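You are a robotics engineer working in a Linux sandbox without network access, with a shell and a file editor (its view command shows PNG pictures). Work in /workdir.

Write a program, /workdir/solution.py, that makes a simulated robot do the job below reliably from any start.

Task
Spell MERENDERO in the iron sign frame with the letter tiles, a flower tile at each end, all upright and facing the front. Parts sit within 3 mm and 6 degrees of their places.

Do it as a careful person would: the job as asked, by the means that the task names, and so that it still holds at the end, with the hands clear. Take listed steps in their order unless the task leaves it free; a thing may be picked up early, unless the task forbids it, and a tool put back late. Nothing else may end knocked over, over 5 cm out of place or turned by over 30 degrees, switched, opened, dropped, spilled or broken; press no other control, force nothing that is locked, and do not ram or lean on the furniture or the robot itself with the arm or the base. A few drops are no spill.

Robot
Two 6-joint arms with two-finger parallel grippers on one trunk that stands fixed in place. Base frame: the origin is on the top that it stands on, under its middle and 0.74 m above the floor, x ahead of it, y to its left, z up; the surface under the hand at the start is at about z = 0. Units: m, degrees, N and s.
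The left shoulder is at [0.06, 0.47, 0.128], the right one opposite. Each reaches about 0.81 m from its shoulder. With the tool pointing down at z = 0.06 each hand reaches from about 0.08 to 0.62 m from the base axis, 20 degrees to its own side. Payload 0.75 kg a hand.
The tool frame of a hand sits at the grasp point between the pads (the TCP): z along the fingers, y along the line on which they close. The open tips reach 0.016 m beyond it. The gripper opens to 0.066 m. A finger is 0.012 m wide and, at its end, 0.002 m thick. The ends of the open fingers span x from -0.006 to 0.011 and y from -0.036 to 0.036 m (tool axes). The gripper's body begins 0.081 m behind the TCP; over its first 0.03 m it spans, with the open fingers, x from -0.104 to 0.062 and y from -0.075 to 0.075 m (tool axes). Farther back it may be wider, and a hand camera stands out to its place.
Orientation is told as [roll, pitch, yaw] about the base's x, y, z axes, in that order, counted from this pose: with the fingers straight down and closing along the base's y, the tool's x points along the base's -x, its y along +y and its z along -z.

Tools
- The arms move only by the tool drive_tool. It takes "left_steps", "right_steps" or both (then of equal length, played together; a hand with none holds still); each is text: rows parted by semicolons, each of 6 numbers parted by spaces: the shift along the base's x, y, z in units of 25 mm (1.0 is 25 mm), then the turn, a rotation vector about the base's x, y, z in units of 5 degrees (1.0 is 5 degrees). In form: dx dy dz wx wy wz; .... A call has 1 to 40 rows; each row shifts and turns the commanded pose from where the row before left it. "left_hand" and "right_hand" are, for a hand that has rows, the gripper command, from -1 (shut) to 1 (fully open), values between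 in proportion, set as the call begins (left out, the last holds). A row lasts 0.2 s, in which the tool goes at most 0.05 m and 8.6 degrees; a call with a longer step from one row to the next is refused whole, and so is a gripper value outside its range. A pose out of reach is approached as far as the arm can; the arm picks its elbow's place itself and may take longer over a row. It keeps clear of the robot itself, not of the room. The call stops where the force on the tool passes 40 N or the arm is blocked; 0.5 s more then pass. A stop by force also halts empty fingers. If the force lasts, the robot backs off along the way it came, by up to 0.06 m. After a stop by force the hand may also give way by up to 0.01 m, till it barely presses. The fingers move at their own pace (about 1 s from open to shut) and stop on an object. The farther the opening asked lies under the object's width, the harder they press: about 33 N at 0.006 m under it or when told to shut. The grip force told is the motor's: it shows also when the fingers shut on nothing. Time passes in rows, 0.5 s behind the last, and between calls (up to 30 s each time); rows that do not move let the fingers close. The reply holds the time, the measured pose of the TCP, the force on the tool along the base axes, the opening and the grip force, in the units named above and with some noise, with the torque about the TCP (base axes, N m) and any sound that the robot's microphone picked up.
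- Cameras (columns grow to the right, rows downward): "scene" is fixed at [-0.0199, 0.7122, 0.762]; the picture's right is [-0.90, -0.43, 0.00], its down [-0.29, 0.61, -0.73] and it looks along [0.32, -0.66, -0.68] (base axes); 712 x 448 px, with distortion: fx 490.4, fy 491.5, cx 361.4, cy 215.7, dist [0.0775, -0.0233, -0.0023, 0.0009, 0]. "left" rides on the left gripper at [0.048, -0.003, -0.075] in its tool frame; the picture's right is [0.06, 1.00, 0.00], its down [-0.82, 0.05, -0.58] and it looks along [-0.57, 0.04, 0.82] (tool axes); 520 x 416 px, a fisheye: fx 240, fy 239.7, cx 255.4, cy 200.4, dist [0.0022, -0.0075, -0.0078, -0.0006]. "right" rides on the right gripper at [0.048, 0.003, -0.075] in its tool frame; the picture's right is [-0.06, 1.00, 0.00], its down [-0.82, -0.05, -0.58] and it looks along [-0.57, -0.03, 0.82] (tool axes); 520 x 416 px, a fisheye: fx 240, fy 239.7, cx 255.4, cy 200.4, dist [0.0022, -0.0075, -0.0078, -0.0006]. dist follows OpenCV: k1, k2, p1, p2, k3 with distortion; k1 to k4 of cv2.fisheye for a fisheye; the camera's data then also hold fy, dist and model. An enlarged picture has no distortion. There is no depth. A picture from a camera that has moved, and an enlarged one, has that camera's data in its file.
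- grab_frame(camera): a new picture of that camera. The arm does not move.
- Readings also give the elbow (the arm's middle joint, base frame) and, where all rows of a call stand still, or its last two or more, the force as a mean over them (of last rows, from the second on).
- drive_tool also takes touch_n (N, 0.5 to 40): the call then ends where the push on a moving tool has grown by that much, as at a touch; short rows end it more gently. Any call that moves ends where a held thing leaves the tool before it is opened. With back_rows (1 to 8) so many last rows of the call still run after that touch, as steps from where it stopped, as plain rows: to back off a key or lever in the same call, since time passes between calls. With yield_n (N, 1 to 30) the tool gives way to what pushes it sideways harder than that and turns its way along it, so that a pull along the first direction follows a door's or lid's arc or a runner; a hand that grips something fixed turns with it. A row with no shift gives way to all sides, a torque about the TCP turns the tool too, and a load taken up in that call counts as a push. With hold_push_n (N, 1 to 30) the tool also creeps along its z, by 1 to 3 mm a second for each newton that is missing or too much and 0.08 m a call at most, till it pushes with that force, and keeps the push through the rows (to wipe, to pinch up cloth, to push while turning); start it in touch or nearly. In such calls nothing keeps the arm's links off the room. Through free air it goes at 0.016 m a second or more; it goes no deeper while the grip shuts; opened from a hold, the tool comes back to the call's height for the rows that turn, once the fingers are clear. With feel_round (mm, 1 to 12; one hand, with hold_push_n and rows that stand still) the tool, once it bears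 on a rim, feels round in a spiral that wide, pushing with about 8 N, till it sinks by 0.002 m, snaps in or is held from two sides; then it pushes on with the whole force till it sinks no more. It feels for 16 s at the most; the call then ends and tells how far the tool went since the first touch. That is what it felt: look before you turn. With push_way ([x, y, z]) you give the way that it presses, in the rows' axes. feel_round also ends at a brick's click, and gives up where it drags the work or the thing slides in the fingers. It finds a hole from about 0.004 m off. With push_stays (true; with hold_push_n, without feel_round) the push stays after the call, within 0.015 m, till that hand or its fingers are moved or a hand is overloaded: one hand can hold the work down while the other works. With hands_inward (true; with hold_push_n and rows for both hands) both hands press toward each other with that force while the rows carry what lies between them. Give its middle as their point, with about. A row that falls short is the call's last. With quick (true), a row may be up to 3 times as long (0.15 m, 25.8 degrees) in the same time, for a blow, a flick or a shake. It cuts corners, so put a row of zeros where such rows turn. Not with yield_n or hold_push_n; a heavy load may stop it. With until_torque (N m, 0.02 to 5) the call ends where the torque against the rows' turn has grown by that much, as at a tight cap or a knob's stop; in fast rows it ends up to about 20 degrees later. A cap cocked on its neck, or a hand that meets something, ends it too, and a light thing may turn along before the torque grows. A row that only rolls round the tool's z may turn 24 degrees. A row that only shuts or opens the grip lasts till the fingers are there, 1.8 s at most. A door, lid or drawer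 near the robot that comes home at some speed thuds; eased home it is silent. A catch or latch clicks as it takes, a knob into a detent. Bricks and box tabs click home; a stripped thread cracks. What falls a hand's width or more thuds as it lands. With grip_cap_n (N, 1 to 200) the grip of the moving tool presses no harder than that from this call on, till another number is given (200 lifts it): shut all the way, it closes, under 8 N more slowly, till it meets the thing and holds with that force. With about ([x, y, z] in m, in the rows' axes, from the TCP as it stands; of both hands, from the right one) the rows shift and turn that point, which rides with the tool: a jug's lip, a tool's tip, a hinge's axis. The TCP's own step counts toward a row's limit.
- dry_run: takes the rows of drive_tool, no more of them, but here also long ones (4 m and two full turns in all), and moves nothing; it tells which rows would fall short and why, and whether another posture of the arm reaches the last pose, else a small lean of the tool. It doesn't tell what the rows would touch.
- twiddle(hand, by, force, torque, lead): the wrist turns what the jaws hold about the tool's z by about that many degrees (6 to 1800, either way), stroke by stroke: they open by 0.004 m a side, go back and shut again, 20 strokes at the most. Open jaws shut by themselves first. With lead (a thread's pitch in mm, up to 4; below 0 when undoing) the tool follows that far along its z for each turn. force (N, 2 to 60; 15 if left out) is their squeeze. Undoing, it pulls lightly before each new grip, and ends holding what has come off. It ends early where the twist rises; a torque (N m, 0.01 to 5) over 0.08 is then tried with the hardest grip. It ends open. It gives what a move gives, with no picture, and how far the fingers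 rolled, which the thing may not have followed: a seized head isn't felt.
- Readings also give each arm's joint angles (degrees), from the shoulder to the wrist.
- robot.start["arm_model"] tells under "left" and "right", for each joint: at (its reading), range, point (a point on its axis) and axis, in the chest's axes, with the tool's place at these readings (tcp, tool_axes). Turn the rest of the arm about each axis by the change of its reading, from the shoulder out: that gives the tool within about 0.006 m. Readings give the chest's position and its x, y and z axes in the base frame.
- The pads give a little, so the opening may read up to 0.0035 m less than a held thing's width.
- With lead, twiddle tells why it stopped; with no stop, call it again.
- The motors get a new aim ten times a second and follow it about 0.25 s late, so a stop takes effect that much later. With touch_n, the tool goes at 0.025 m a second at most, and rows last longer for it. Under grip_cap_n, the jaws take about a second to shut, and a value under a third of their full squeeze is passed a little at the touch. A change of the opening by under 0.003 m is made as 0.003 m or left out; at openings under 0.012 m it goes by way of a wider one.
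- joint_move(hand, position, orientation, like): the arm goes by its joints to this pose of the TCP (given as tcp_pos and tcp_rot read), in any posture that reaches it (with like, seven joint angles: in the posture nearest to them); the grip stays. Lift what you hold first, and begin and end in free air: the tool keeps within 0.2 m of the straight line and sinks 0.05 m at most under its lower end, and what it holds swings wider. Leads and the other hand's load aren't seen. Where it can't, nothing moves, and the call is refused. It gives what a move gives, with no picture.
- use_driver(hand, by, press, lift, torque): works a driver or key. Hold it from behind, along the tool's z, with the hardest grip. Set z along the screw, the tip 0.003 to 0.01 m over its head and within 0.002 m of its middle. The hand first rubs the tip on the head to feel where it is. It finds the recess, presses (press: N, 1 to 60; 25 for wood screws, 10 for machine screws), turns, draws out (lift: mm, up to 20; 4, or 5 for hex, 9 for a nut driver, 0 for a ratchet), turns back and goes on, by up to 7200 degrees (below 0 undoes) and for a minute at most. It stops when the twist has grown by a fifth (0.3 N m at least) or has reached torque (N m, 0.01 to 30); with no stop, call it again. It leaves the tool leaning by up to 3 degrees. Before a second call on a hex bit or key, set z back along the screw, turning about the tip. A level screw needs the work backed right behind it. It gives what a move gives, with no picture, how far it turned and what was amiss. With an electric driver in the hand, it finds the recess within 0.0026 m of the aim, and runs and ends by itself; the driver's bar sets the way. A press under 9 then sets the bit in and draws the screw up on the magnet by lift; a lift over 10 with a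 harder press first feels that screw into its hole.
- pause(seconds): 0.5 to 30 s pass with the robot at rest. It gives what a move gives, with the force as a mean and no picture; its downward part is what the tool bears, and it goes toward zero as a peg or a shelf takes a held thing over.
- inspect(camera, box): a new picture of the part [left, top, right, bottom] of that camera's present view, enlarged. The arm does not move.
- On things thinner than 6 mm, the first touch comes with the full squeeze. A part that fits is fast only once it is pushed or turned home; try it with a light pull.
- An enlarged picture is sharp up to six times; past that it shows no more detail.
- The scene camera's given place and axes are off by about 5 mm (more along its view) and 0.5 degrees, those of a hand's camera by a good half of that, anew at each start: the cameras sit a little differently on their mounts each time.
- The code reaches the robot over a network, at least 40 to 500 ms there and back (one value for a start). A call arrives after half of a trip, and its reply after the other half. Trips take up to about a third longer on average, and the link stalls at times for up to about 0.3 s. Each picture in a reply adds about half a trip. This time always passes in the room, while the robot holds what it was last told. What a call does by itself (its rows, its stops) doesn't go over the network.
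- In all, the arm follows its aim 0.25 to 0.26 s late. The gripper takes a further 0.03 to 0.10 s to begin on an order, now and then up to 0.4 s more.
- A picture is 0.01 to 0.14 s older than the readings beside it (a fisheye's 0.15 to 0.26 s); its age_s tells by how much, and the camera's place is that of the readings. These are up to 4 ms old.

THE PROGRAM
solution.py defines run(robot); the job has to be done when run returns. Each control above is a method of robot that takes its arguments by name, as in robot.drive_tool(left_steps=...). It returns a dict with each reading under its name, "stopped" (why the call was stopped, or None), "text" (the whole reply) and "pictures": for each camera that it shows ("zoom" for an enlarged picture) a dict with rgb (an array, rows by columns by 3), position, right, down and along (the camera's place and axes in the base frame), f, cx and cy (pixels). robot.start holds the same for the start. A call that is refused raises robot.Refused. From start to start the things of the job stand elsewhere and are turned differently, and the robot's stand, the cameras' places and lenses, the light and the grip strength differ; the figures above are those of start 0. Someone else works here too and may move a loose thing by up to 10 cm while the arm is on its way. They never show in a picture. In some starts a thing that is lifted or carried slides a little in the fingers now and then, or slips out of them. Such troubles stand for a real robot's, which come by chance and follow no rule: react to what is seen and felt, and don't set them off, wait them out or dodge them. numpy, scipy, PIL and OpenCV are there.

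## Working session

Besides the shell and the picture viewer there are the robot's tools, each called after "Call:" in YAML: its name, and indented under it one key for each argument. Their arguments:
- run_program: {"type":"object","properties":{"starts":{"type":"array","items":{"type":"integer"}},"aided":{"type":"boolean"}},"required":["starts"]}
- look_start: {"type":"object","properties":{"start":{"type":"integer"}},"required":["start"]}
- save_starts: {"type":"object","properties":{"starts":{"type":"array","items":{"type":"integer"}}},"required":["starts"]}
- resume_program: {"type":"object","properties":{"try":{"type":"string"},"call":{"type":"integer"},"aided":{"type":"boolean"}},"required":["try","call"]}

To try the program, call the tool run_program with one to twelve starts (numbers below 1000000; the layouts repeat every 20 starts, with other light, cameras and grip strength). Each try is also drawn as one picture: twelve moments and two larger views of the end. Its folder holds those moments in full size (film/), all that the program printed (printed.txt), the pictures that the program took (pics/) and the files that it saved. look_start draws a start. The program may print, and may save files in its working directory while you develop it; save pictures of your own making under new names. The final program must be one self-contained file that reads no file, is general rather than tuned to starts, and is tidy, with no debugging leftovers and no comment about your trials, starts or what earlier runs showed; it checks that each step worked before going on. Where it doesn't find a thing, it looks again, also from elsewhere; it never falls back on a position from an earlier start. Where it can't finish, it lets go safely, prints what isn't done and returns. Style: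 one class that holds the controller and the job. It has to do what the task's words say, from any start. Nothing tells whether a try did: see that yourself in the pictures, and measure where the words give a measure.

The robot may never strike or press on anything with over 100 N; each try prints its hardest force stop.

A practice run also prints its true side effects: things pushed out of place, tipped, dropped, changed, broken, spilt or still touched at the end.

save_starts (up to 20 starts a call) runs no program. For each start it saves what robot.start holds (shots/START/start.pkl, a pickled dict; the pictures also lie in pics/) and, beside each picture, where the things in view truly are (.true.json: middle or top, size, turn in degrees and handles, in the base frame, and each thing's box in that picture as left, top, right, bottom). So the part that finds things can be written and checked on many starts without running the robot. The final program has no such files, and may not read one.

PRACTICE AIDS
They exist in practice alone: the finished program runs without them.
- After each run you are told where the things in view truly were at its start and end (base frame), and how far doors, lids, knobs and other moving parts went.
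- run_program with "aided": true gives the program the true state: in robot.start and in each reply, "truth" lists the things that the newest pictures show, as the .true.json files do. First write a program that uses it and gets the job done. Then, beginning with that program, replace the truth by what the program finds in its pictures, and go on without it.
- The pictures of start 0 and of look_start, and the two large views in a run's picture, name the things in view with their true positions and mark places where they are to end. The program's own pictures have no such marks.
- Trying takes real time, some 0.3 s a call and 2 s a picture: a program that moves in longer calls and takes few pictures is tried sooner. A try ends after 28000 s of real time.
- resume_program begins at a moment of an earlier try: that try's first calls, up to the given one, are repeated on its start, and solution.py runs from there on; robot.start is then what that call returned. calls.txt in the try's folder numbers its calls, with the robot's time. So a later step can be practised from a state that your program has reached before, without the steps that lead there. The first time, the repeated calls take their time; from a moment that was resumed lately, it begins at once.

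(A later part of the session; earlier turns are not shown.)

Call:
run_program:
  starts: [1,2,6,10,11,12]
  aided: true

```text
start 1: the program ran to its end; ended at 622 s after 404 calls; force stops 0; side effects: none; picture: runs/013_start1/film.png
truly, at the start (base frame, m): iron sign frame middle [0.418, 0.033, 0.036], turned -158.0 degrees; flower tile middle [0.24, -0.275, 0.042], turned 90.0 degrees; letter tile middle [0.34, 0.363, 0.042], turned 90.0 degrees; letter tile middle [0.34, -0.223, 0.042], turned 90.0 degrees; letter tile middle [0.24, -0.327, 0.042], turned 90.0 degrees; letter tile middle [0.24, 0.415, 0.042], turned 90.0 degrees; letter tile middle [0.34, -0.327, 0.042], turned 90.0 degrees; letter tile middle [0.34, 0.467, 0.042], turned 90.0 degrees; letter tile middle [0.34, 0.415, 0.042], turned 90.0 degrees; letter tile middle [0.24, 0.363, 0.042], turned 90.0 degrees; letter tile middle [0.34, -0.275, 0.042], turned 90.0 degrees; flower tile middle [0.24, -0.223, 0.042], turned 90.0 degrees
truly, at the end (base frame, m): iron sign frame middle [0.418, 0.033, 0.036], turned -158.0 degrees; flower tile middle [0.604, 0.108, 0.066], turned 22.0 degrees; letter tile middle [0.566, 0.093, 0.066], turned -158.0 degrees; letter tile middle [0.344, 0.003, 0.066], turned -157.0 degrees; letter tile middle [0.306, -0.012, 0.066], turned -157.0 degrees; letter tile middle [0.529, 0.078, 0.066], turned -158.0 degrees; letter tile middle [0.418, 0.033, 0.066], turned -157.0 degrees; letter tile middle [0.381, 0.018, 0.066], turned -157.0 degrees; letter tile middle [0.455, 0.048, 0.066], turned -158.0 degrees; letter tile middle [0.492, 0.063, 0.066], turned -158.0 degrees; letter tile middle [0.269, -0.028, 0.066], turned 22.0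 degrees; flower tile middle [0.233, -0.042, 0.066], turned -157.0 degrees
The sign is complete.

start 2: the program ran to its end; ended at 676 s after 419 calls; force stops 0; side effects: none; picture: runs/013_start2/film.png
truly, at the start (base frame, m): iron sign frame middle [0.188, 0.015, 0.036], turned -103.0 degrees; flower tile middle [0.31, 0.375, 0.042], turned -90.0 degrees; letter tile middle [0.21, -0.263, 0.042], turned -90.0 degrees; letter tile middle [0.21, 0.323, 0.042], turned -90.0 degrees; letter tile middle [0.31, 0.427, 0.042], turned -90.0 degrees; letter tile middle [0.31, -0.315, 0.042], turned -90.0 degrees; letter tile middle [0.21, 0.427, 0.042], turned -90.0 degrees; letter tile middle [0.21, -0.367, 0.042], turned -90.0 degrees; letter tile middle [0.21, -0.315, 0.042], turned -90.0 degrees; letter tile middle [0.31, -0.263, 0.042], turned -90.0 degrees; letter tile middle [0.21, 0.375, 0.042], turned -90.0 degrees; flower tile middle [0.31, 0.323, 0.042], turned -90.0 degrees
truly, at the end (base frame, m): iron sign frame middle [0.188, 0.015, 0.036], turned -103.0 degrees; flower tile middle [0.143, -0.18, 0.066], turned -103.0 degrees; letter tile middle [0.225, 0.17, 0.066], turned -102.0 degrees; letter tile middle [0.216, 0.131, 0.066], turned -103.0 degrees; letter tile middle [0.206, 0.093, 0.066], turned -103.0 degrees; letter tile middle [0.197, 0.054, 0.066], turned -102.0 degrees; letter tile middle [0.189, 0.015, 0.066], turned -103.0 degrees; letter tile middle [0.179, -0.024, 0.066], turned -103.0 degrees; letter tile middle [0.17, -0.063, 0.066], turned -103.0 degrees; letter tile middle [0.161, -0.102, 0.066], turned -103.0 degrees; letter tile middle [0.152, -0.141, 0.066], turned -104.0 degrees; flower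 tile middle [0.234, 0.209, 0.066], turned -103.0 degrees
Setback: not all tiles could be read.
The sign is complete.

start 6: the program ran to its end; ended at 752 s after 481 calls; force stops 0; side effects: none; picture: runs/013_start6/film.png
truly, at the start (base frame, m): iron sign frame middle [0.298, -0.16, 0.036], turned -16.0 degrees; flower tile middle [0.36, 0.275, 0.042], turned -90.0 degrees; letter tile middle [0.26, -0.363, 0.042], turned -90.0 degrees; letter tile middle [0.26, 0.223, 0.042], turned -90.0 degrees; letter tile middle [0.36, 0.327, 0.042], turned -90.0 degrees; letter tile middle [0.36, -0.415, 0.042], turned -90.0 degrees; letter tile middle [0.26, 0.327, 0.042], turned -90.0 degrees; letter tile middle [0.26, -0.467, 0.042], turned -90.0 degrees; letter tile middle [0.26, -0.415, 0.042], turned -90.0 degrees; letter tile middle [0.36, -0.363, 0.042], turned -90.0 degrees; letter tile middle [0.26, 0.275, 0.042], turned -90.0 degrees; flower tile middle [0.36, 0.223, 0.042], turned -90.0 degrees
truly, at the end (base frame, m): iron sign frame middle [0.298, -0.16, 0.036], turned -16.0 degrees; flower tile middle [0.105, -0.106, 0.066], turned -16.0 degrees; letter tile middle [0.143, -0.116, 0.066], turned -16.0 degrees; letter tile middle [0.259, -0.149, 0.066], turned -16.0 degrees; letter tile middle [0.413, -0.193, 0.066], turned -16.0 degrees; letter tile middle [0.375, -0.182, 0.066], turned -16.0 degrees; letter tile middle [0.298, -0.16, 0.066], turned -15.0 degrees; letter tile middle [0.336, -0.171, 0.066], turned -16.0 degrees; letter tile middle [0.182, -0.128, 0.066], turned -15.0 degrees; letter tile middle [0.221, -0.139, 0.066], turned -16.0 degrees; letter tile middle [0.452, -0.203, 0.066], turned -16.0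 degrees; flower tile middle [0.491, -0.214, 0.066], turned -16.0 degrees
The sign is complete.

start 10: the program ran to its end; ended at 631 s after 420 calls; force stops 0; side effects: none; picture: runs/013_start10/film.png
truly, at the start (base frame, m): iron sign frame middle [0.324, -0.124, 0.036], turned -82.0 degrees; flower tile middle [0.36, 0.225, 0.042], turned -90.0 degrees; letter tile middle [0.26, -0.413, 0.042], turned -90.0 degrees; letter tile middle [0.26, 0.173, 0.042], turned -90.0 degrees; letter tile middle [0.36, 0.277, 0.042], turned -90.0 degrees; letter tile middle [0.36, -0.465, 0.042], turned -90.0 degrees; letter tile middle [0.26, 0.277, 0.042], turned -90.0 degrees; letter tile middle [0.26, -0.517, 0.042], turned -90.0 degrees; letter tile middle [0.26, -0.465, 0.042], turned -90.0 degrees; letter tile middle [0.36, -0.413, 0.042], turned -90.0 degrees; letter tile middle [0.26, 0.225, 0.042], turned -90.0 degrees; flower tile middle [0.36, 0.173, 0.042], turned -90.0 degrees
truly, at the end (base frame, m): iron sign frame middle [0.324, -0.124, 0.036], turned -82.0 degrees; flower tile middle [0.297, 0.074, 0.066], turned -82.0 degrees; letter tile middle [0.303, 0.034, 0.066], turned -82.0 degrees; letter tile middle [0.308, -0.005, 0.066], turned -82.0 degrees; letter tile middle [0.314, -0.045, 0.066], turned -82.0 degrees; letter tile middle [0.335, -0.203, 0.066], turned -82.0 degrees; letter tile middle [0.324, -0.124, 0.066], turned -83.0 degrees; letter tile middle [0.33, -0.164, 0.066], turned -83.0 degrees; letter tile middle [0.319, -0.084, 0.066], turned -82.0 degrees; letter tile middle [0.341, -0.243, 0.066], turned -82.0 degrees; letter tile middle [0.346, -0.282, 0.066], turned -82.0 degrees; flower tile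 middle [0.352, -0.322, 0.066], turned -83.0 degrees
The sign is complete.

start 11: the program ran to its end; ended at 588 s after 390 calls; force stops 0; side effects: none; picture: runs/013_start11/film.png
truly, at the start (base frame, m): iron sign frame middle [0.326, -0.117, 0.036], turned 144.0 degrees; flower tile middle [0.36, 0.225, 0.042], turned -90.0 degrees; letter tile middle [0.26, -0.413, 0.042], turned -90.0 degrees; letter tile middle [0.26, 0.173, 0.042], turned -90.0 degrees; letter tile middle [0.36, 0.277, 0.042], turned -90.0 degrees; letter tile middle [0.36, -0.465, 0.042], turned -90.0 degrees; letter tile middle [0.26, 0.277, 0.042], turned -90.0 degrees; letter tile middle [0.26, -0.517, 0.042], turned -90.0 degrees; letter tile middle [0.26, -0.465, 0.042], turned -90.0 degrees; letter tile middle [0.36, -0.413, 0.042], turned -90.0 degrees; letter tile middle [0.26, 0.225, 0.042], turned -90.0 degrees; flower tile middle [0.36, 0.173, 0.042], turned -90.0 degrees
truly, at the end (base frame, m): iron sign frame middle [0.326, -0.117, 0.036], turned 144.0 degrees; flower tile middle [0.164, 0.0, 0.066], turned 144.0 degrees; letter tile middle [0.457, -0.21, 0.066], turned 144.0 degrees; letter tile middle [0.261, -0.07, 0.066], turned 144.0 degrees; letter tile middle [0.23, -0.047, 0.066], turned 144.0 degrees; letter tile middle [0.424, -0.186, 0.066], turned 144.0 degrees; letter tile middle [0.326, -0.117, 0.066], turned 144.0 degrees; letter tile middle [0.294, -0.093, 0.066], turned 144.0 degrees; letter tile middle [0.359, -0.14, 0.066], turned 144.0 degrees; letter tile middle [0.392, -0.163, 0.066], turned 144.0 degrees; letter tile middle [0.197, -0.023, 0.066], turned 145.0 degrees; flower tile middle [0.489, -0.233,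 0.066], turned 144.0 degrees
Setback: the held tile was not seen.
The sign is complete.

start 12: the program ran to its end; ended at 502 s after 385 calls; force stops 0; side effects: none; picture: runs/013_start12/film.png
truly, at the start (base frame, m): iron sign frame middle [0.204, -0.111, 0.036], turned -86.0 degrees; flower tile middle [0.31, 0.225, 0.042], turned -90.0 degrees; letter tile middle [0.21, -0.413, 0.042], turned -90.0 degrees; letter tile middle [0.21, 0.173, 0.042], turned -90.0 degrees; letter tile middle [0.31, 0.277, 0.042], turned -90.0 degrees; letter tile middle [0.31, -0.465, 0.042], turned -90.0 degrees; letter tile middle [0.21, 0.277, 0.042], turned -90.0 degrees; letter tile middle [0.21, -0.517, 0.042], turned -90.0 degrees; letter tile middle [0.21, -0.465, 0.042], turned -90.0 degrees; letter tile middle [0.31, -0.413, 0.042], turned -90.0 degrees; letter tile middle [0.21, 0.225, 0.042], turned -90.0 degrees; flower tile middle [0.31, 0.173, 0.042], turned -90.0 degrees
truly, at the end (base frame, m): iron sign frame middle [0.204, -0.111, 0.036], turned -86.0 degrees; flower tile middle [0.19, 0.088, 0.066], turned -86.0 degrees; letter tile middle [0.193, 0.048, 0.066], turned -86.0 degrees; letter tile middle [0.196, 0.008, 0.066], turned -86.0 degrees; letter tile middle [0.199, -0.031, 0.066], turned -86.0 degrees; letter tile middle [0.201, -0.072, 0.066], turned -86.0 degrees; letter tile middle [0.203, -0.112, 0.066], turned -86.0 degrees; letter tile middle [0.206, -0.151, 0.066], turned -86.0 degrees; letter tile middle [0.209, -0.191, 0.066], turned -86.0 degrees; letter tile middle [0.212, -0.231, 0.066], turned -86.0 degrees; letter tile middle [0.215, -0.271, 0.066], turned -86.0 degrees; flower tile middle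 [0.217, -0.311, 0.066], turned -86.0 degrees
The sign is complete.
```

```bash
cd /workdir/runs; grep -E 'MOVE|check|Setback|margin|stood' 013_start1/notes.txt | cut -c1-220; echo; grep -B12 -A3 Setback 013_start2/notes.txt | cut -c1-200; echo; grep -B8 -A12 Setback 013_start11/notes.txt | cut -c1-200
```

```text
c12/2 margin 183.0 
c28/12 MOVE * 0 right [60] False 
c51/18 stood True 0.95 1.0 TRUE-est [ 6.25 -0.21  0.01] tilt 90 rel [-0.26 -0.18  0.18] esttilt [-52.88  22.05]
c51/18 MOVE * 0 left [55] True 
c79/26 MOVE M 1 left [22] True 
c105/34 MOVE N 5 right [36] True 
c139/44 MOVE E 2 left [37] True 
c168/52 MOVE R 3 left [37] True 
c195/60 MOVE E 4 left [36] True 
c221/68 MOVE E 7 right [35] True 
c248/76 MOVE D 6 left [35] True 
c275/84 MOVE R 8 right [34] True 
c302/92 MOVE O 9 right [43] False 
c323/98 stood True 0.84 1.0 TRUE-est [ 6.69 -0.4  -0.04] tilt 90 rel [ 0.64 -1.29  0.47] esttilt [45.16 35.27]
c323/98 MOVE O 9 right [47] True 
c352/106 MOVE * 10 right [2] True 
c388/114 margin inf 
c392/118 check [('*', True, np.float64(0.84), np.float64(1.0)), ('R', True, np.float64(0.84), np.float64(1.0)), ('E', True, np.float64(0.9), np.float64(1.0)), ('O', True, np.float64(0.9), np.float64(1.0))] 
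c396/120 check [('*', True, np.float64(0.89), np.float64(1.0)), ('E', True, np.float64(0.8), np.float64(1.0)), ('R', True, np.float64(0.88), np.float64(1.0)), ('M', True, np.float64(0.9), np.float64(1.0))] 
c400/122 check [('N', True, np.float64(0.89), np.float64(1.0))] 

c12/2 margin 146.5 
Setback: not all tiles could be read.
c58/25 margin inf 
plan 0.1s
c74/35 MOVE M 1 right [36] True 

c47/16 seated True 0.97 1.0 [-0.17  0.06  0.12] TRUE-est [2.24 2.61 0.26] tilt 0 rel [ 0.17 -0.08  0.38] esttilt [0.   0.03]
plan 0.1s
c47/16 MOVE E 7 left [35] True 
c58/19 frame True 0.94 1.0 
c58/19 witness 0.42 [-0.    0.91  0.41] 
c61/20 frame True 0.77 1.0 
c62/20 trials [0.33 0.31 0.09 0.05 0.39] 
c62/21 load False 0.29 0.68 slid [ 1.02 -0.47  1.41] [-0.41] 
Setback: the held tile was not seen.
c72/21 margin inf 
c76/25 check [('N', True, np.float64(0.92), np.float64(1.0))] 
c81/27 check [('O', True, np.float64(0.87), np.float64(0.85)), ('R', True, np.float64(0.71), np.float64(1.0)), ('*', True, np.float64(0.89), np.float64(1.0)), ('*', True, np.float64(0.95), np.float64(
c85/29 check [('M', True, np.float64(0.76), np.float64(1.0)), ('E', True, np.float64(0.96), np.float64(1.0)), ('D', True, np.float64(0.97), np.float64(1.0)), ('R', True, np.float64(0.88), np.float64(1
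plan 0.1s
c85/29 MOVE E 7 left [] True 
c88/30 frame True 0.93 1.0 
c88/30 witness 0.42 [-0.01  0.85  0.53] 
c91/31 frame True 0.79 1.0 
c92/31 trials [0.71 0.68 0.45 0.44 0.68] 
c92/32 load True 0.6 0.32 slid [-1.5  -0.27 -0.06] [-0.96] 
c95/32 trials [0.78 0.55 0.57 0.54 0.77] 
```

View /workdir/runs/013_start1/film.png

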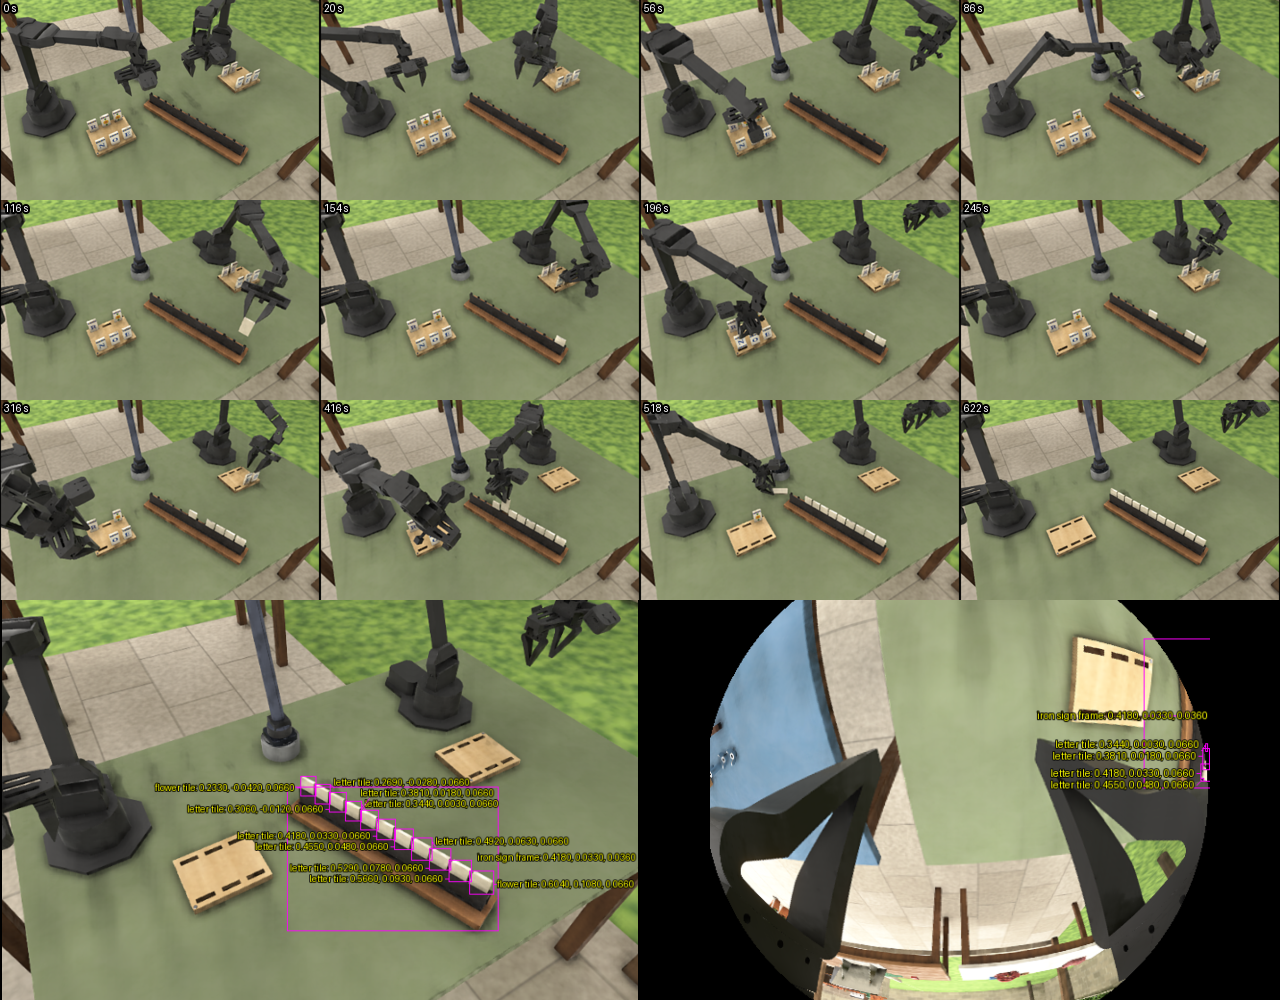

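```bash
cd /workdir && wc -l dev/core.py && sed -n 1,420p dev/core.py
```

```text
1748 dev/core.py
"""Spells MERENDERO, between two flower tiles, in the iron sign frame.

The arms read their own pose only roughly, so the job is steered by sight: edge
models of the frame, racks, tiles and fingers are fitted to every picture, and one
Kalman filter holds the poses of all things together with the errors of the arms
and cameras. Units are metres and radians.
"""
from collections import Counter
from itertools import islice, product
from types import SimpleNamespace as Record

import cv2
import numpy as np
from scipy.linalg import block_diag
from scipy import ndimage
from scipy.optimize import least_squares, linear_sum_assignment
from scipy.spatial import ConvexHull
from scipy.spatial.distance import cdist
from scipy.spatial.transform import Rotation

SIGN = "*MERENDERO*"
DEG = np.pi / 180
MM = 0.001

# Tiles, frame and racks share one convention: x in reading direction, front at -y, z up.
TILE = np.array([35, 8, 75]) * MM
FOOT = np.array([0, 0, -TILE[2] / 2])
CORNERS = np.array(list(product((-0.5, 0.5), repeat=3))) * TILE
PITCH = 40 * MM
SLOT_FLOOR = 28 * MM
RACK_SIZE = np.array([164, 133, 17]) * MM
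FRAME_SIZE = np.array([468, 80, 22]) * MM
RACK_PLACES = [(x * MM, y * MM, 41.5 * MM) for y in (-50, 50) for x in (-52, 0, 52)]

# Log brightness and two log colour ratios against the table top: means, then spreads.
LOOKS = {
    "table": (0.0, 0.0, 0.0, 0.25, 0.035, 0.045),
    "base": (-0.2, 0.39, 0.07, 0.3, 0.06, 0.08),
    "rack": (0.25, 0.24, 0.07, 0.3, 0.04, 0.06),
    "tile": (0.4, 0.12, -0.14, 0.25, 0.045, 0.06),
    "dark": (-1.1, 0.11, -0.2, 0.42, 0.09, 0.09),
}
BLUE_PRINT = (-0.6, -0.18, -0.75, 0.25, 0.15, 0.14)
TABLE, BASE, RACK, WHITE, DARK, UNKNOWN = range(6)

CELL = 5 * MM
TABLE_GRID = np.moveaxis(np.mgrid[-0.03:0.7:CELL, -0.7:0.7:CELL, 0:1][..., 0], 0, -1)

CRUISE = 0.14  # height above which the hand and its load travel
HOVER = 51 * MM  # lift, from its seat, at which a tile is just clear of the slot's mouth
ENTERED = 37 * MM  # lift below which a tile must be inside the slot
LEAD_IN = 1.3 * MM  # the mouth is bevelled at the front only, so tiles enter this far forward
AJAR = 10 * MM  # how much the fingers open to leave a tile among its neighbours
REACH = 0.595  # farthest distance of the wrist from the shoulder
UPPER_ARM, FOREARM, HAND = 0.3059, 0.3, 0.1997
ELBOW_SET = 11.22 * DEG
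JOINT_RANGE = np.array([[-120, -70, 30, -100, 8, -171], [120, 66, 165, 100, 122, 171]]) * DEG
FULL_OPENING = 66 * MM
PINCH = np.array([3.4, 0, 16]) * MM  # middle of the fingertips, in the tool's axes


# ---------------------------------------------------------------- poses

def rigid(position=(0, 0, 0), rotation=np.eye(3)):
    pose = np.eye(4)
    pose[:3, :3], pose[:3, 3] = rotation, position
    return pose


def turn(vector):
    return cv2.Rodrigues(np.asarray(vector, float))[0]


def turn_vector(rotation):
    return Rotation.from_matrix(rotation).as_rotvec()


def about(axis, angle):
    """Rotation about the x (0), y (1) or z (2) axis."""
    return turn(np.eye(3)[axis] * angle)


def nudge(twist):
    return rigid(twist[:3], turn(twist[3:]))


def inverse(pose):
    return rigid(-pose[:3, 3] @ pose[:3, :3], pose[:3, :3].T)


def adjoint(pose):
    """Takes a twist in a pose's own axes to the axes in which the pose is given."""
    rotation = pose[:3, :3]
    return np.block([[rotation, np.cross(pose[:3, 3], rotation.T).T], [np.zeros((3, 3)), rotation]])


def carry(pose, points):
    return np.asarray(points) @ pose[:3, :3].T + pose[:3, 3]


def raised(pose, height):
    return rigid((0, 0, height)) @ pose


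def eased(poses, speed):
    """Poses one row apart along a way through some poses, with a gentle start and end."""
    turns = [turn_vector(a[:3, :3].T @ b[:3, :3]) for a, b in zip(poses, poses[1:])]
    shifts = np.diff([pose[:3, 3] for pose in poses], axis=0)
    marks = np.cumsum(np.r_[0, np.maximum(np.linalg.norm(shifts, axis=1), 0.3 * np.linalg.norm(turns, axis=1)) + 1e-9])
    count = int(marks[-1] / (0.2 * speed)) + 2
    paces = np.minimum(np.minimum(np.arange(count) + 1.5, count - np.arange(count)), 3)
    way = []
    for mark in np.interp(np.cumsum(paces) / paces.sum() * marks[-1], marks, np.arange(len(poses))):
        k = min(int(mark), len(turns) - 1)
        way.append(rigid(poses[k][:3, 3] + (mark - k) * shifts[k], poses[k][:3, :3] @ turn((mark - k) * turns[k])))
    return way


def unit(vectors):
    return vectors / (np.linalg.norm(vectors, axis=-1, keepdims=True) + 1e-12)


def spread(shift, angle):
    """Six standard deviations from millimetres and degrees, each one value or three."""
    return np.r_[np.ones(3) * shift * MM, np.ones(3) * angle * DEG]


HALF_TURN = rigid(rotation=about(2, np.pi))
UPENDED = rigid(rotation=about(1, np.pi))

# Doubts about a thing's pose.
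ON_TABLE = spread((18, 18, 0.2), (0.05, 0.05, 4))
IN_SLOT = spread((0.5, 0.5, 0.3), (0.8, 0.3, 0.8))
STRAY = spread(2, 4)
IN_RACK = spread((0.5, 0.5, 0.1), (0.7, 0.3, 0.7))


def on_table(pose):
    """Doubts about a tile that has been put on the table at this pose."""
    upright = np.abs(pose[2, :3])
    return spread(1.5 - 1.4 * upright, 0.2 + 1.5 * upright)


# ---------------------------------------------------------------- arm geometry

WOBBLE = spread(1, 0.2)  # the part of a hand's pose error that no calibration explains


# A joint stops short of its aim by a weighted sum of lag_terms; first guesses of the weights.
LAG = np.array([[0, 0, 0.15, 0], [0, -1.25, 0.2, 0.7], [0, -0.5, 0.25, 0],
                [0, -0.3, 0.15, 0], [0, -0.6, 0.18, 0], [0, 0, 0.17, 0]]) * DEG
LAG_SPREAD = np.outer([0.4, 1, 1, 0.6, 0.6, 0.5], [0.15, 0.4, 0.12, 0.15]) * DEG
JITTER = 0.7 * MM  # scatter of the wrist round its aim


def lag_terms(levers, heading):
    return np.c_[np.ones(6), levers, heading, heading * np.abs(levers)]


def wobble_kept(change):
    """The share of that error which is still the same after the joints have changed by so much."""
    return np.exp(-np.linalg.norm(change) / (40 * DEG) - 0.002)


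def read_pose(reply, name):
    angles = Rotation.from_euler("xyz", reply[name + "_tcp_rot"], degrees=True)
    return rigid(reply[name + "_tcp_pos"], angles.as_matrix() * (-1, 1, -1))


def link_poses(shoulder, q):
    """Poses of the upper arm, the forearm and the tool; the links run along their z."""
    upper = rigid(shoulder, about(2, q[0]) @ about(1, q[1] + ELBOW_SET))
    fore = upper @ rigid((0, 0, UPPER_ARM), about(1, q[2] - ELBOW_SET))
    wrist = fore @ rigid((0, 0, FOREARM), about(2, q[3]) @ about(1, q[4]) @ about(2, q[5]))
    return upper, fore, wrist @ rigid((0, 0, HAND))


def tool_pose(shoulder, q):
    return link_poses(shoulder, q)[2]


def joint_angles(shoulder, tool):
    """Elbow-up joint angles for a tool pose; the arm is straight where it falls short."""
    wrist = tool[:3, 3] - HAND * tool[:3, 2] - shoulder
    span = min(np.linalg.norm(wrist), UPPER_ARM + FOREARM - 1e-6)
    waist = np.arctan2(wrist[1], wrist[0])
    lean = np.arctan2(np.hypot(*wrist[:2]), wrist[2]) - np.arccos(
        np.clip((UPPER_ARM ** 2 + span ** 2 - FOREARM ** 2) / (2 * UPPER_ARM * span), -1, 1))
    bend = np.arccos(np.clip((span ** 2 - UPPER_ARM ** 2 - FOREARM ** 2) / (2 * UPPER_ARM * FOREARM), -1, 1))
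    rest = (about(2, waist) @ about(1, lean + bend)).T @ tool[:3, :3]
    return np.array([waist, lean - ELBOW_SET, bend + ELBOW_SET, np.arctan2(rest[1, 2], rest[0, 2]),
                     np.arccos(np.clip(rest[2, 2], -1, 1)), np.arctan2(rest[2, 1], -rest[2, 0])])


def joint_twists(shoulder, q):
    """The twist about the base's origin that each joint gives the tool, one to a column."""
    upper, fore, tool = link_poses(shoulder, q)
    wrist = carry(tool, (0, 0, -HAND))
    axes = np.array([(0, 0, 1), upper[:3, 1], fore[:3, 1], fore[:3, 2],
                     fore[:3, :3] @ about(2, q[3])[:, 1], tool[:3, 2]])
    return np.c_[np.cross([shoulder, shoulder, fore[:3, 3], wrist, wrist, wrist], axes), axes].T


def rows_between(shoulder, first, last):
    """Rows for drive_tool that take the command from one set of joint angles to another."""
    a, b = tool_pose(shoulder, first), tool_pose(shoulder, last)
    row = np.r_[(b[:3, 3] - a[:3, 3]) / 0.025, turn_vector(b[:3, :3] @ a[:3, :3].T) / (5 * DEG)]
    if np.linalg.norm(row[:3]) < 1.95 and np.linalg.norm(row[3:]) < 1.68:
        return [row]
    return rows_between(shoulder, first, (first + last) / 2) + rows_between(shoulder, (first + last) / 2, last)


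def arm_balls(shoulder, q):
    """Centres and radii of balls that enclose an arm and its load."""
    upper, fore, tool = link_poses(shoulder, q)
    along = np.outer(np.linspace(0, 0.3, 6), (0, 0, 1))
    hand = [(0, 0, -0.16), (-0.025, 0, -0.1), (0, 0, -0.03), (0, 0, 0.04)]
    return np.vstack([carry(upper, along), carry(fore, along), carry(tool, hand)]), np.r_[[0.06] * 13, 0.11, 0.06, 0.05]


def gravity_levers(shoulder, q):
    """Measures, up to about 1, of the weight that each joint bears."""
    _, fore, tool = link_poses(shoulder, q)
    places = [fore[:3, 3], carry(fore, (0, 0, FOREARM / 2)), carry(tool, (-0.015, 0, -0.6 * HAND))]
    borne = np.array([[0, 0.8, 0, 0, 0, 0], [0, 0.8, 1.6, 0, 0, 0], [0, 1, 2, 12, 12, 12]])
    wrenches = np.c_[np.tile((0, 0, -1), (3, 1)), np.cross(places, (0, 0, -1))]
    return (wrenches @ joint_twists(shoulder, q) * borne).sum(0)


# ---------------------------------------------------------------- shapes

def block(x, y, z):
    return [(a, b, c) for a in x for b in y for c in z]


def solid(corners, look, rounding=0.0, edges=True, top=1.0, side=0.7):
    """A convex body from corners in millimetres, with points along its edges.

    top and side are the expected brightness of its upward and its upright faces.
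    """
    corners = np.array(corners, float) * MM
    hull = ConvexHull(corners)
    lines = []
    for a, neighbours in enumerate(hull.neighbors):
        for k, b in enumerate(neighbours):
            normals = hull.equations[[a, b], :3]
            if edges and b > a and normals[0] @ normals[1] < 0.995:
                start, end = corners[np.delete(hull.simplices[a], k)]
                count = max(1, int(np.linalg.norm(end - start) / MM) - 1)
                along = (np.arange(count)[:, None] + 1) / (count + 1)
                rest = np.r_[unit(end - start), normals.ravel(), rounding * MM, len(lines)]
                lines.append(np.c_[start + along * (end - start), np.tile(rest, (count, 1))])
    planes = np.unique(hull.equations.round(6), axis=0)
    return Record(planes=planes, lines=lines, look=look, shade=(top, side), corners=corners)


def shape(*solids):
    """Solids packed for ray casting. A row of `rim` holds a point on an edge, the edge's
    direction, the normals of its two faces, its rounding and its number."""
    planes = np.tile([0, 0, 0, -1.0], (len(solids), 20, 1))
    for packed, body in zip(planes, solids):
        packed[:len(body.planes)] = body.planes
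    lines = [line for body in solids for line in body.lines]
    rim = np.vstack([np.c_[line[:, :-1], np.full(len(line), k)] for k, line in enumerate(lines)] or [np.zeros((0, 14))])
    bounds = np.array([(body.corners.min(0), body.corners.max(0)) for body in solids])
    return Record(planes=planes, faces=[len(body.planes) for body in solids], rim=rim, bounds=bounds,
                  corners=[body.corners for body in solids],
                  looks=[body.look for body in solids], shades=[body.shade for body in solids])


def frame_shape():
    solids = [solid(block((-233.3, 233.3), (-39.3, 39.3), (0, 22)), BASE, 3.5, side=0.85),
              solid(block((-222, 222), (-11.8, 11.8), (22, 28)), DARK, 1.5, top=0.7),
              solid(block((-220, 220), (-4.6, 4.6), (27, 28.1)), DARK, edges=False, top=0.35),
              solid(block((-222, 222), (4.6, 7.6), (28, 72)), DARK, 1),
              solid(block((-222, 222), (-7.6, -4.6), (28, 31.3)), DARK, top=0.7)]
    for x in (np.arange(len(SIGN) + 1) - len(SIGN) / 2) * PITCH / MM:
        rib = block((x - 2, x + 2), (-4.6, 4.6), (28, 67)) + block([x], (-4.6, 4.6), [70])
        flange = block((x - 4.5, x + 4.5), (-7.6, -4.6), (30, 67)) + block((x - 4.5, x + 4.5), [-7.6], [70.2])
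        solids += [solid(rib, DARK), solid(flange, DARK)]
    return shape(*solids)


def tile_shape():
    """A tile; the borders of the blue bands on its front count as edges 12 to 15, looking into the bands."""
    form = shape(solid(CORNERS / MM, WHITE, 1.1, side=0.8))
    for line, (z, way) in enumerate(((33.7, -1), (26.9, 1), (-26.9, -1), (-33.7, 1)), 12):
        border = [(x * MM, -TILE[1] / 2, z * MM, 1, 0, 0, 0, -1, 0, 0, 1, way, 0, line) for x in range(-15, 16)]
        form.rim = np.vstack([form.rim, border])
    return form


def finger_shape(side):
    """A finger whose pad lies at y = 0; only its front part has a known outline."""
    waist = block((-14.8, 15.1), (3.6, 18.2), [-20])
    front = block((-1.8, 8.6), [0], [16]) + waist
    back = waist + block((-23, 20), (5.5, 29), [-41]) + block((-30, 23), (7, 29), (-50, -72))
    parts = [solid(np.array(front) * (1, side, 1), DARK, side=1.0),
             solid(np.array(back) * (1, side, 1), UNKNOWN, edges=False)]
    parts[0].lines = [line for line in parts[0].lines if line[:, 2].max() > -15 * MM]
    return shape(*parts)


def bulk(*blocks):
    """Bodies that hide things, but whose outline is not used."""
    return shape(*[solid(block(*sides), UNKNOWN, edges=False) for sides in blocks])


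SHAPES = {
    "frame": frame_shape(),
    "rack": shape(solid(block(*np.outer(RACK_SIZE / MM, (-0.5, 0.5)) + [[0], [0], [RACK_SIZE[2] / MM / 2]]), RACK, 1)),
    "tile": tile_shape(),
    "table": shape(solid(block((-60, 680), (-720, 720), (-20, 0)), TABLE, edges=False)),
    "finger+": finger_shape(1),
    "finger-": finger_shape(-1),
    "hand": bulk(((-30, 30), (-76, 76), (-100, -72)), ((38, 61), (-12, 12), (-94, -71)),
                 ((-118, -55), (-27, 27), (-145, -90)), ((-55, 35), (-35, 35), (-225, -100))),
    "link": bulk(((-35, 35), (-40, 40), (-20, 325))),
    "foot": bulk(((-105, 105), (-105, 105), (0, 25)), ((-65, 65), (-65, 65), (0, 160))),
    "mast": bulk(((-50, 50), (-50, 50), (0, 70)), ((-60, 25), (-25, 25), (0, 900))),
}


FRAME_BOXES = np.array([[(-234, -40, 0), (234, 40, 22)], [(-222, -12, 22), (222, 12, 28)],
                        [(-222, -7.6, 28), (222, 7.6, 72)]]) * MM


def skin(kind, spacing):
    """Points spread over the faces of a shape."""
    points = []
    for corners in SHAPES[kind].corners:
        for a, b, c in corners[ConvexHull(corners).simplices]:
            shares = np.linspace(0, 1, int(max(np.linalg.norm([a - b, b - c, c - a], axis=1)) / spacing) + 2)
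            points += [a + u * (b - a) + v * (c - a) for u in shares for v in shares if u + v < 1.001]
    points = np.array(points)
    return points[np.unique(np.round(points / spacing), axis=0, return_index=True)[1]]


SKINS = {"hand": skin("hand", 12 * MM), "finger+": skin("finger+", 4 * MM), "finger-": skin("finger-", 4 * MM),
         "tile": skin("tile", 6 * MM)}


def hand_points(opening):
    """Points on the gripper, and the room that each of them should be left."""
    points = np.vstack([SKINS["hand"], SKINS["finger+"] + (0, opening / 2, 0), SKINS["finger-"] - (0, opening / 2, 0)])
    return points, np.interp(points[:, 2], (-0.08, -0.03, 0.016), (8 * MM, 2 * MM, 0))


def gaps(boxes, points):
    """Each point's distance, along the nearest face's normal, from the nearest of some boxes."""
    poses, halves = boxes
    local = (points - poses[:, None, :3, 3]) @ poses[:, :3, :3]
    return (np.abs(local) - halves[:, None]).max(2).min(0)


def rim_points(kind, pose, origin, focal, owner):
    """Points, some pixels apart, on the edges that a shape turns toward a camera."""
    rim = SHAPES[kind].rim
    rays = rim[:, :3] - carry(inverse(pose), origin)
    distances = np.linalg.norm(rays, axis=1)
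    sides = np.cross(unit(rays), rim[:, 3:6])
    facing = np.c_[(rays * rim[:, 6:9]).sum(1), (rays * rim[:, 9:12]).sum(1)] < 0
    lengths = np.linalg.norm(sides, axis=1) * MM * focal / distances
    outward = rim[:, 6:9] + rim[:, 9:12]
    sides = unit(sides) * np.sign((sides * outward).sum(1))[:, None]
    points = rim[:, :3] + rim[:, 12:13] * (np.where(facing.all(1)[:, None], unit(outward), sides) - outward)
    crosswise = (kind == "frame") & (np.abs(rim[:, 3]) < 0.5)
    narrow = (kind == "tile") & (np.abs(rim[:, 4]) > 0.5)
    rotation = pose[:3, :3].T
    edges = Record(points=carry(pose, points), rays=unit(rays) @ rotation, distances=distances,
                   sides=sides @ rotation, directions=rim[:, 3:6] @ rotation, owners=np.full(len(rim), owner),
                   lines=rim[:, 13].astype(int) + 1000 * owner, narrow=narrow,
                   printed=(kind == "tile") & (rim[:, 13] >= 12),
                   ends=crosswise & (np.abs(rim[:, 0]) > 0.23) | (kind == "tile") & (np.abs(rim[:, 3]) > 0.5),
                   repeated=crosswise & (np.abs(rim[:, 0]) < 0.21))
    steps = np.where(narrow, 2, 1) * lengths
    return subset(edges, facing.any(1) & (np.diff(np.cumsum(steps) // 5, prepend=0) > 0))


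def subset(columns, chosen):
    return Record(**{name: column[chosen] for name, column in vars(columns).items()})


def joined(parts):
    return Record(**{name: np.concatenate([vars(part)[name] for part in parts]) for name in vars(parts[0])})


def cast_rays(scene, origin, rays):
    """Distance, solid (-1 for none) and face normal at which each ray first hits."""
    depth, body, normal = np.full(len(rays), np.inf), np.full(len(rays), -1), np.zeros((len(rays), 3))
    offsets = scene.centres - origin
    ahead = rays @ offsets.T
    near = (offsets ** 2).sum(1) - np.maximum(ahead, 0) ** 2 < scene.radii ** 2
    for k in np.flatnonzero(near.any(0)):
        planes, which = scene.planes[k], np.flatnonzero(near[:, k])
        slope = rays[which] @ planes[:, :3].T
        reach = -(planes[:, :3] @ origin + planes[:, 3]) / np.where(np.abs(slope) < 1e-12, 1e-12, slope)
        entries = np.where(slope < 0, reach, -np.inf)
        entry = entries.max(1)
        hit = (entry > 0) & (entry < np.where(slope < 0, np.inf, reach).min(1)) & (entry < depth[which])
        depth[which[hit]], body[which[hit]] = entry[hit], k
        normal[which[hit]] = planes[entries[hit].argmax(1), :3]
    return depth, body, normal


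# ---------------------------------------------------------------- grasps

def new_grasp(closing, approach, pinch, cost):
    """A pose of the tool in a tile's axes; the fingertips meet at pinch."""
    rotation = np.c_[np.cross(closing, approach), closing, approach]
    width = abs(closing @ TILE)
    return Record(tool=rigid(np.array(pinch) * MM - rotation @ PINCH, rotation), width=width, cost=cost,
                  by_faces=width < 0.02, opening=min(width + 34 * MM, 58 * MM))


def seat(slot, lift=0.0):
    """A tile's pose in a slot, in the frame's axes."""
    return rigid(((slot - (len(SIGN) - 1) / 2) * PITCH, 0, SLOT_FLOOR + TILE[2] / 2 + lift))
```

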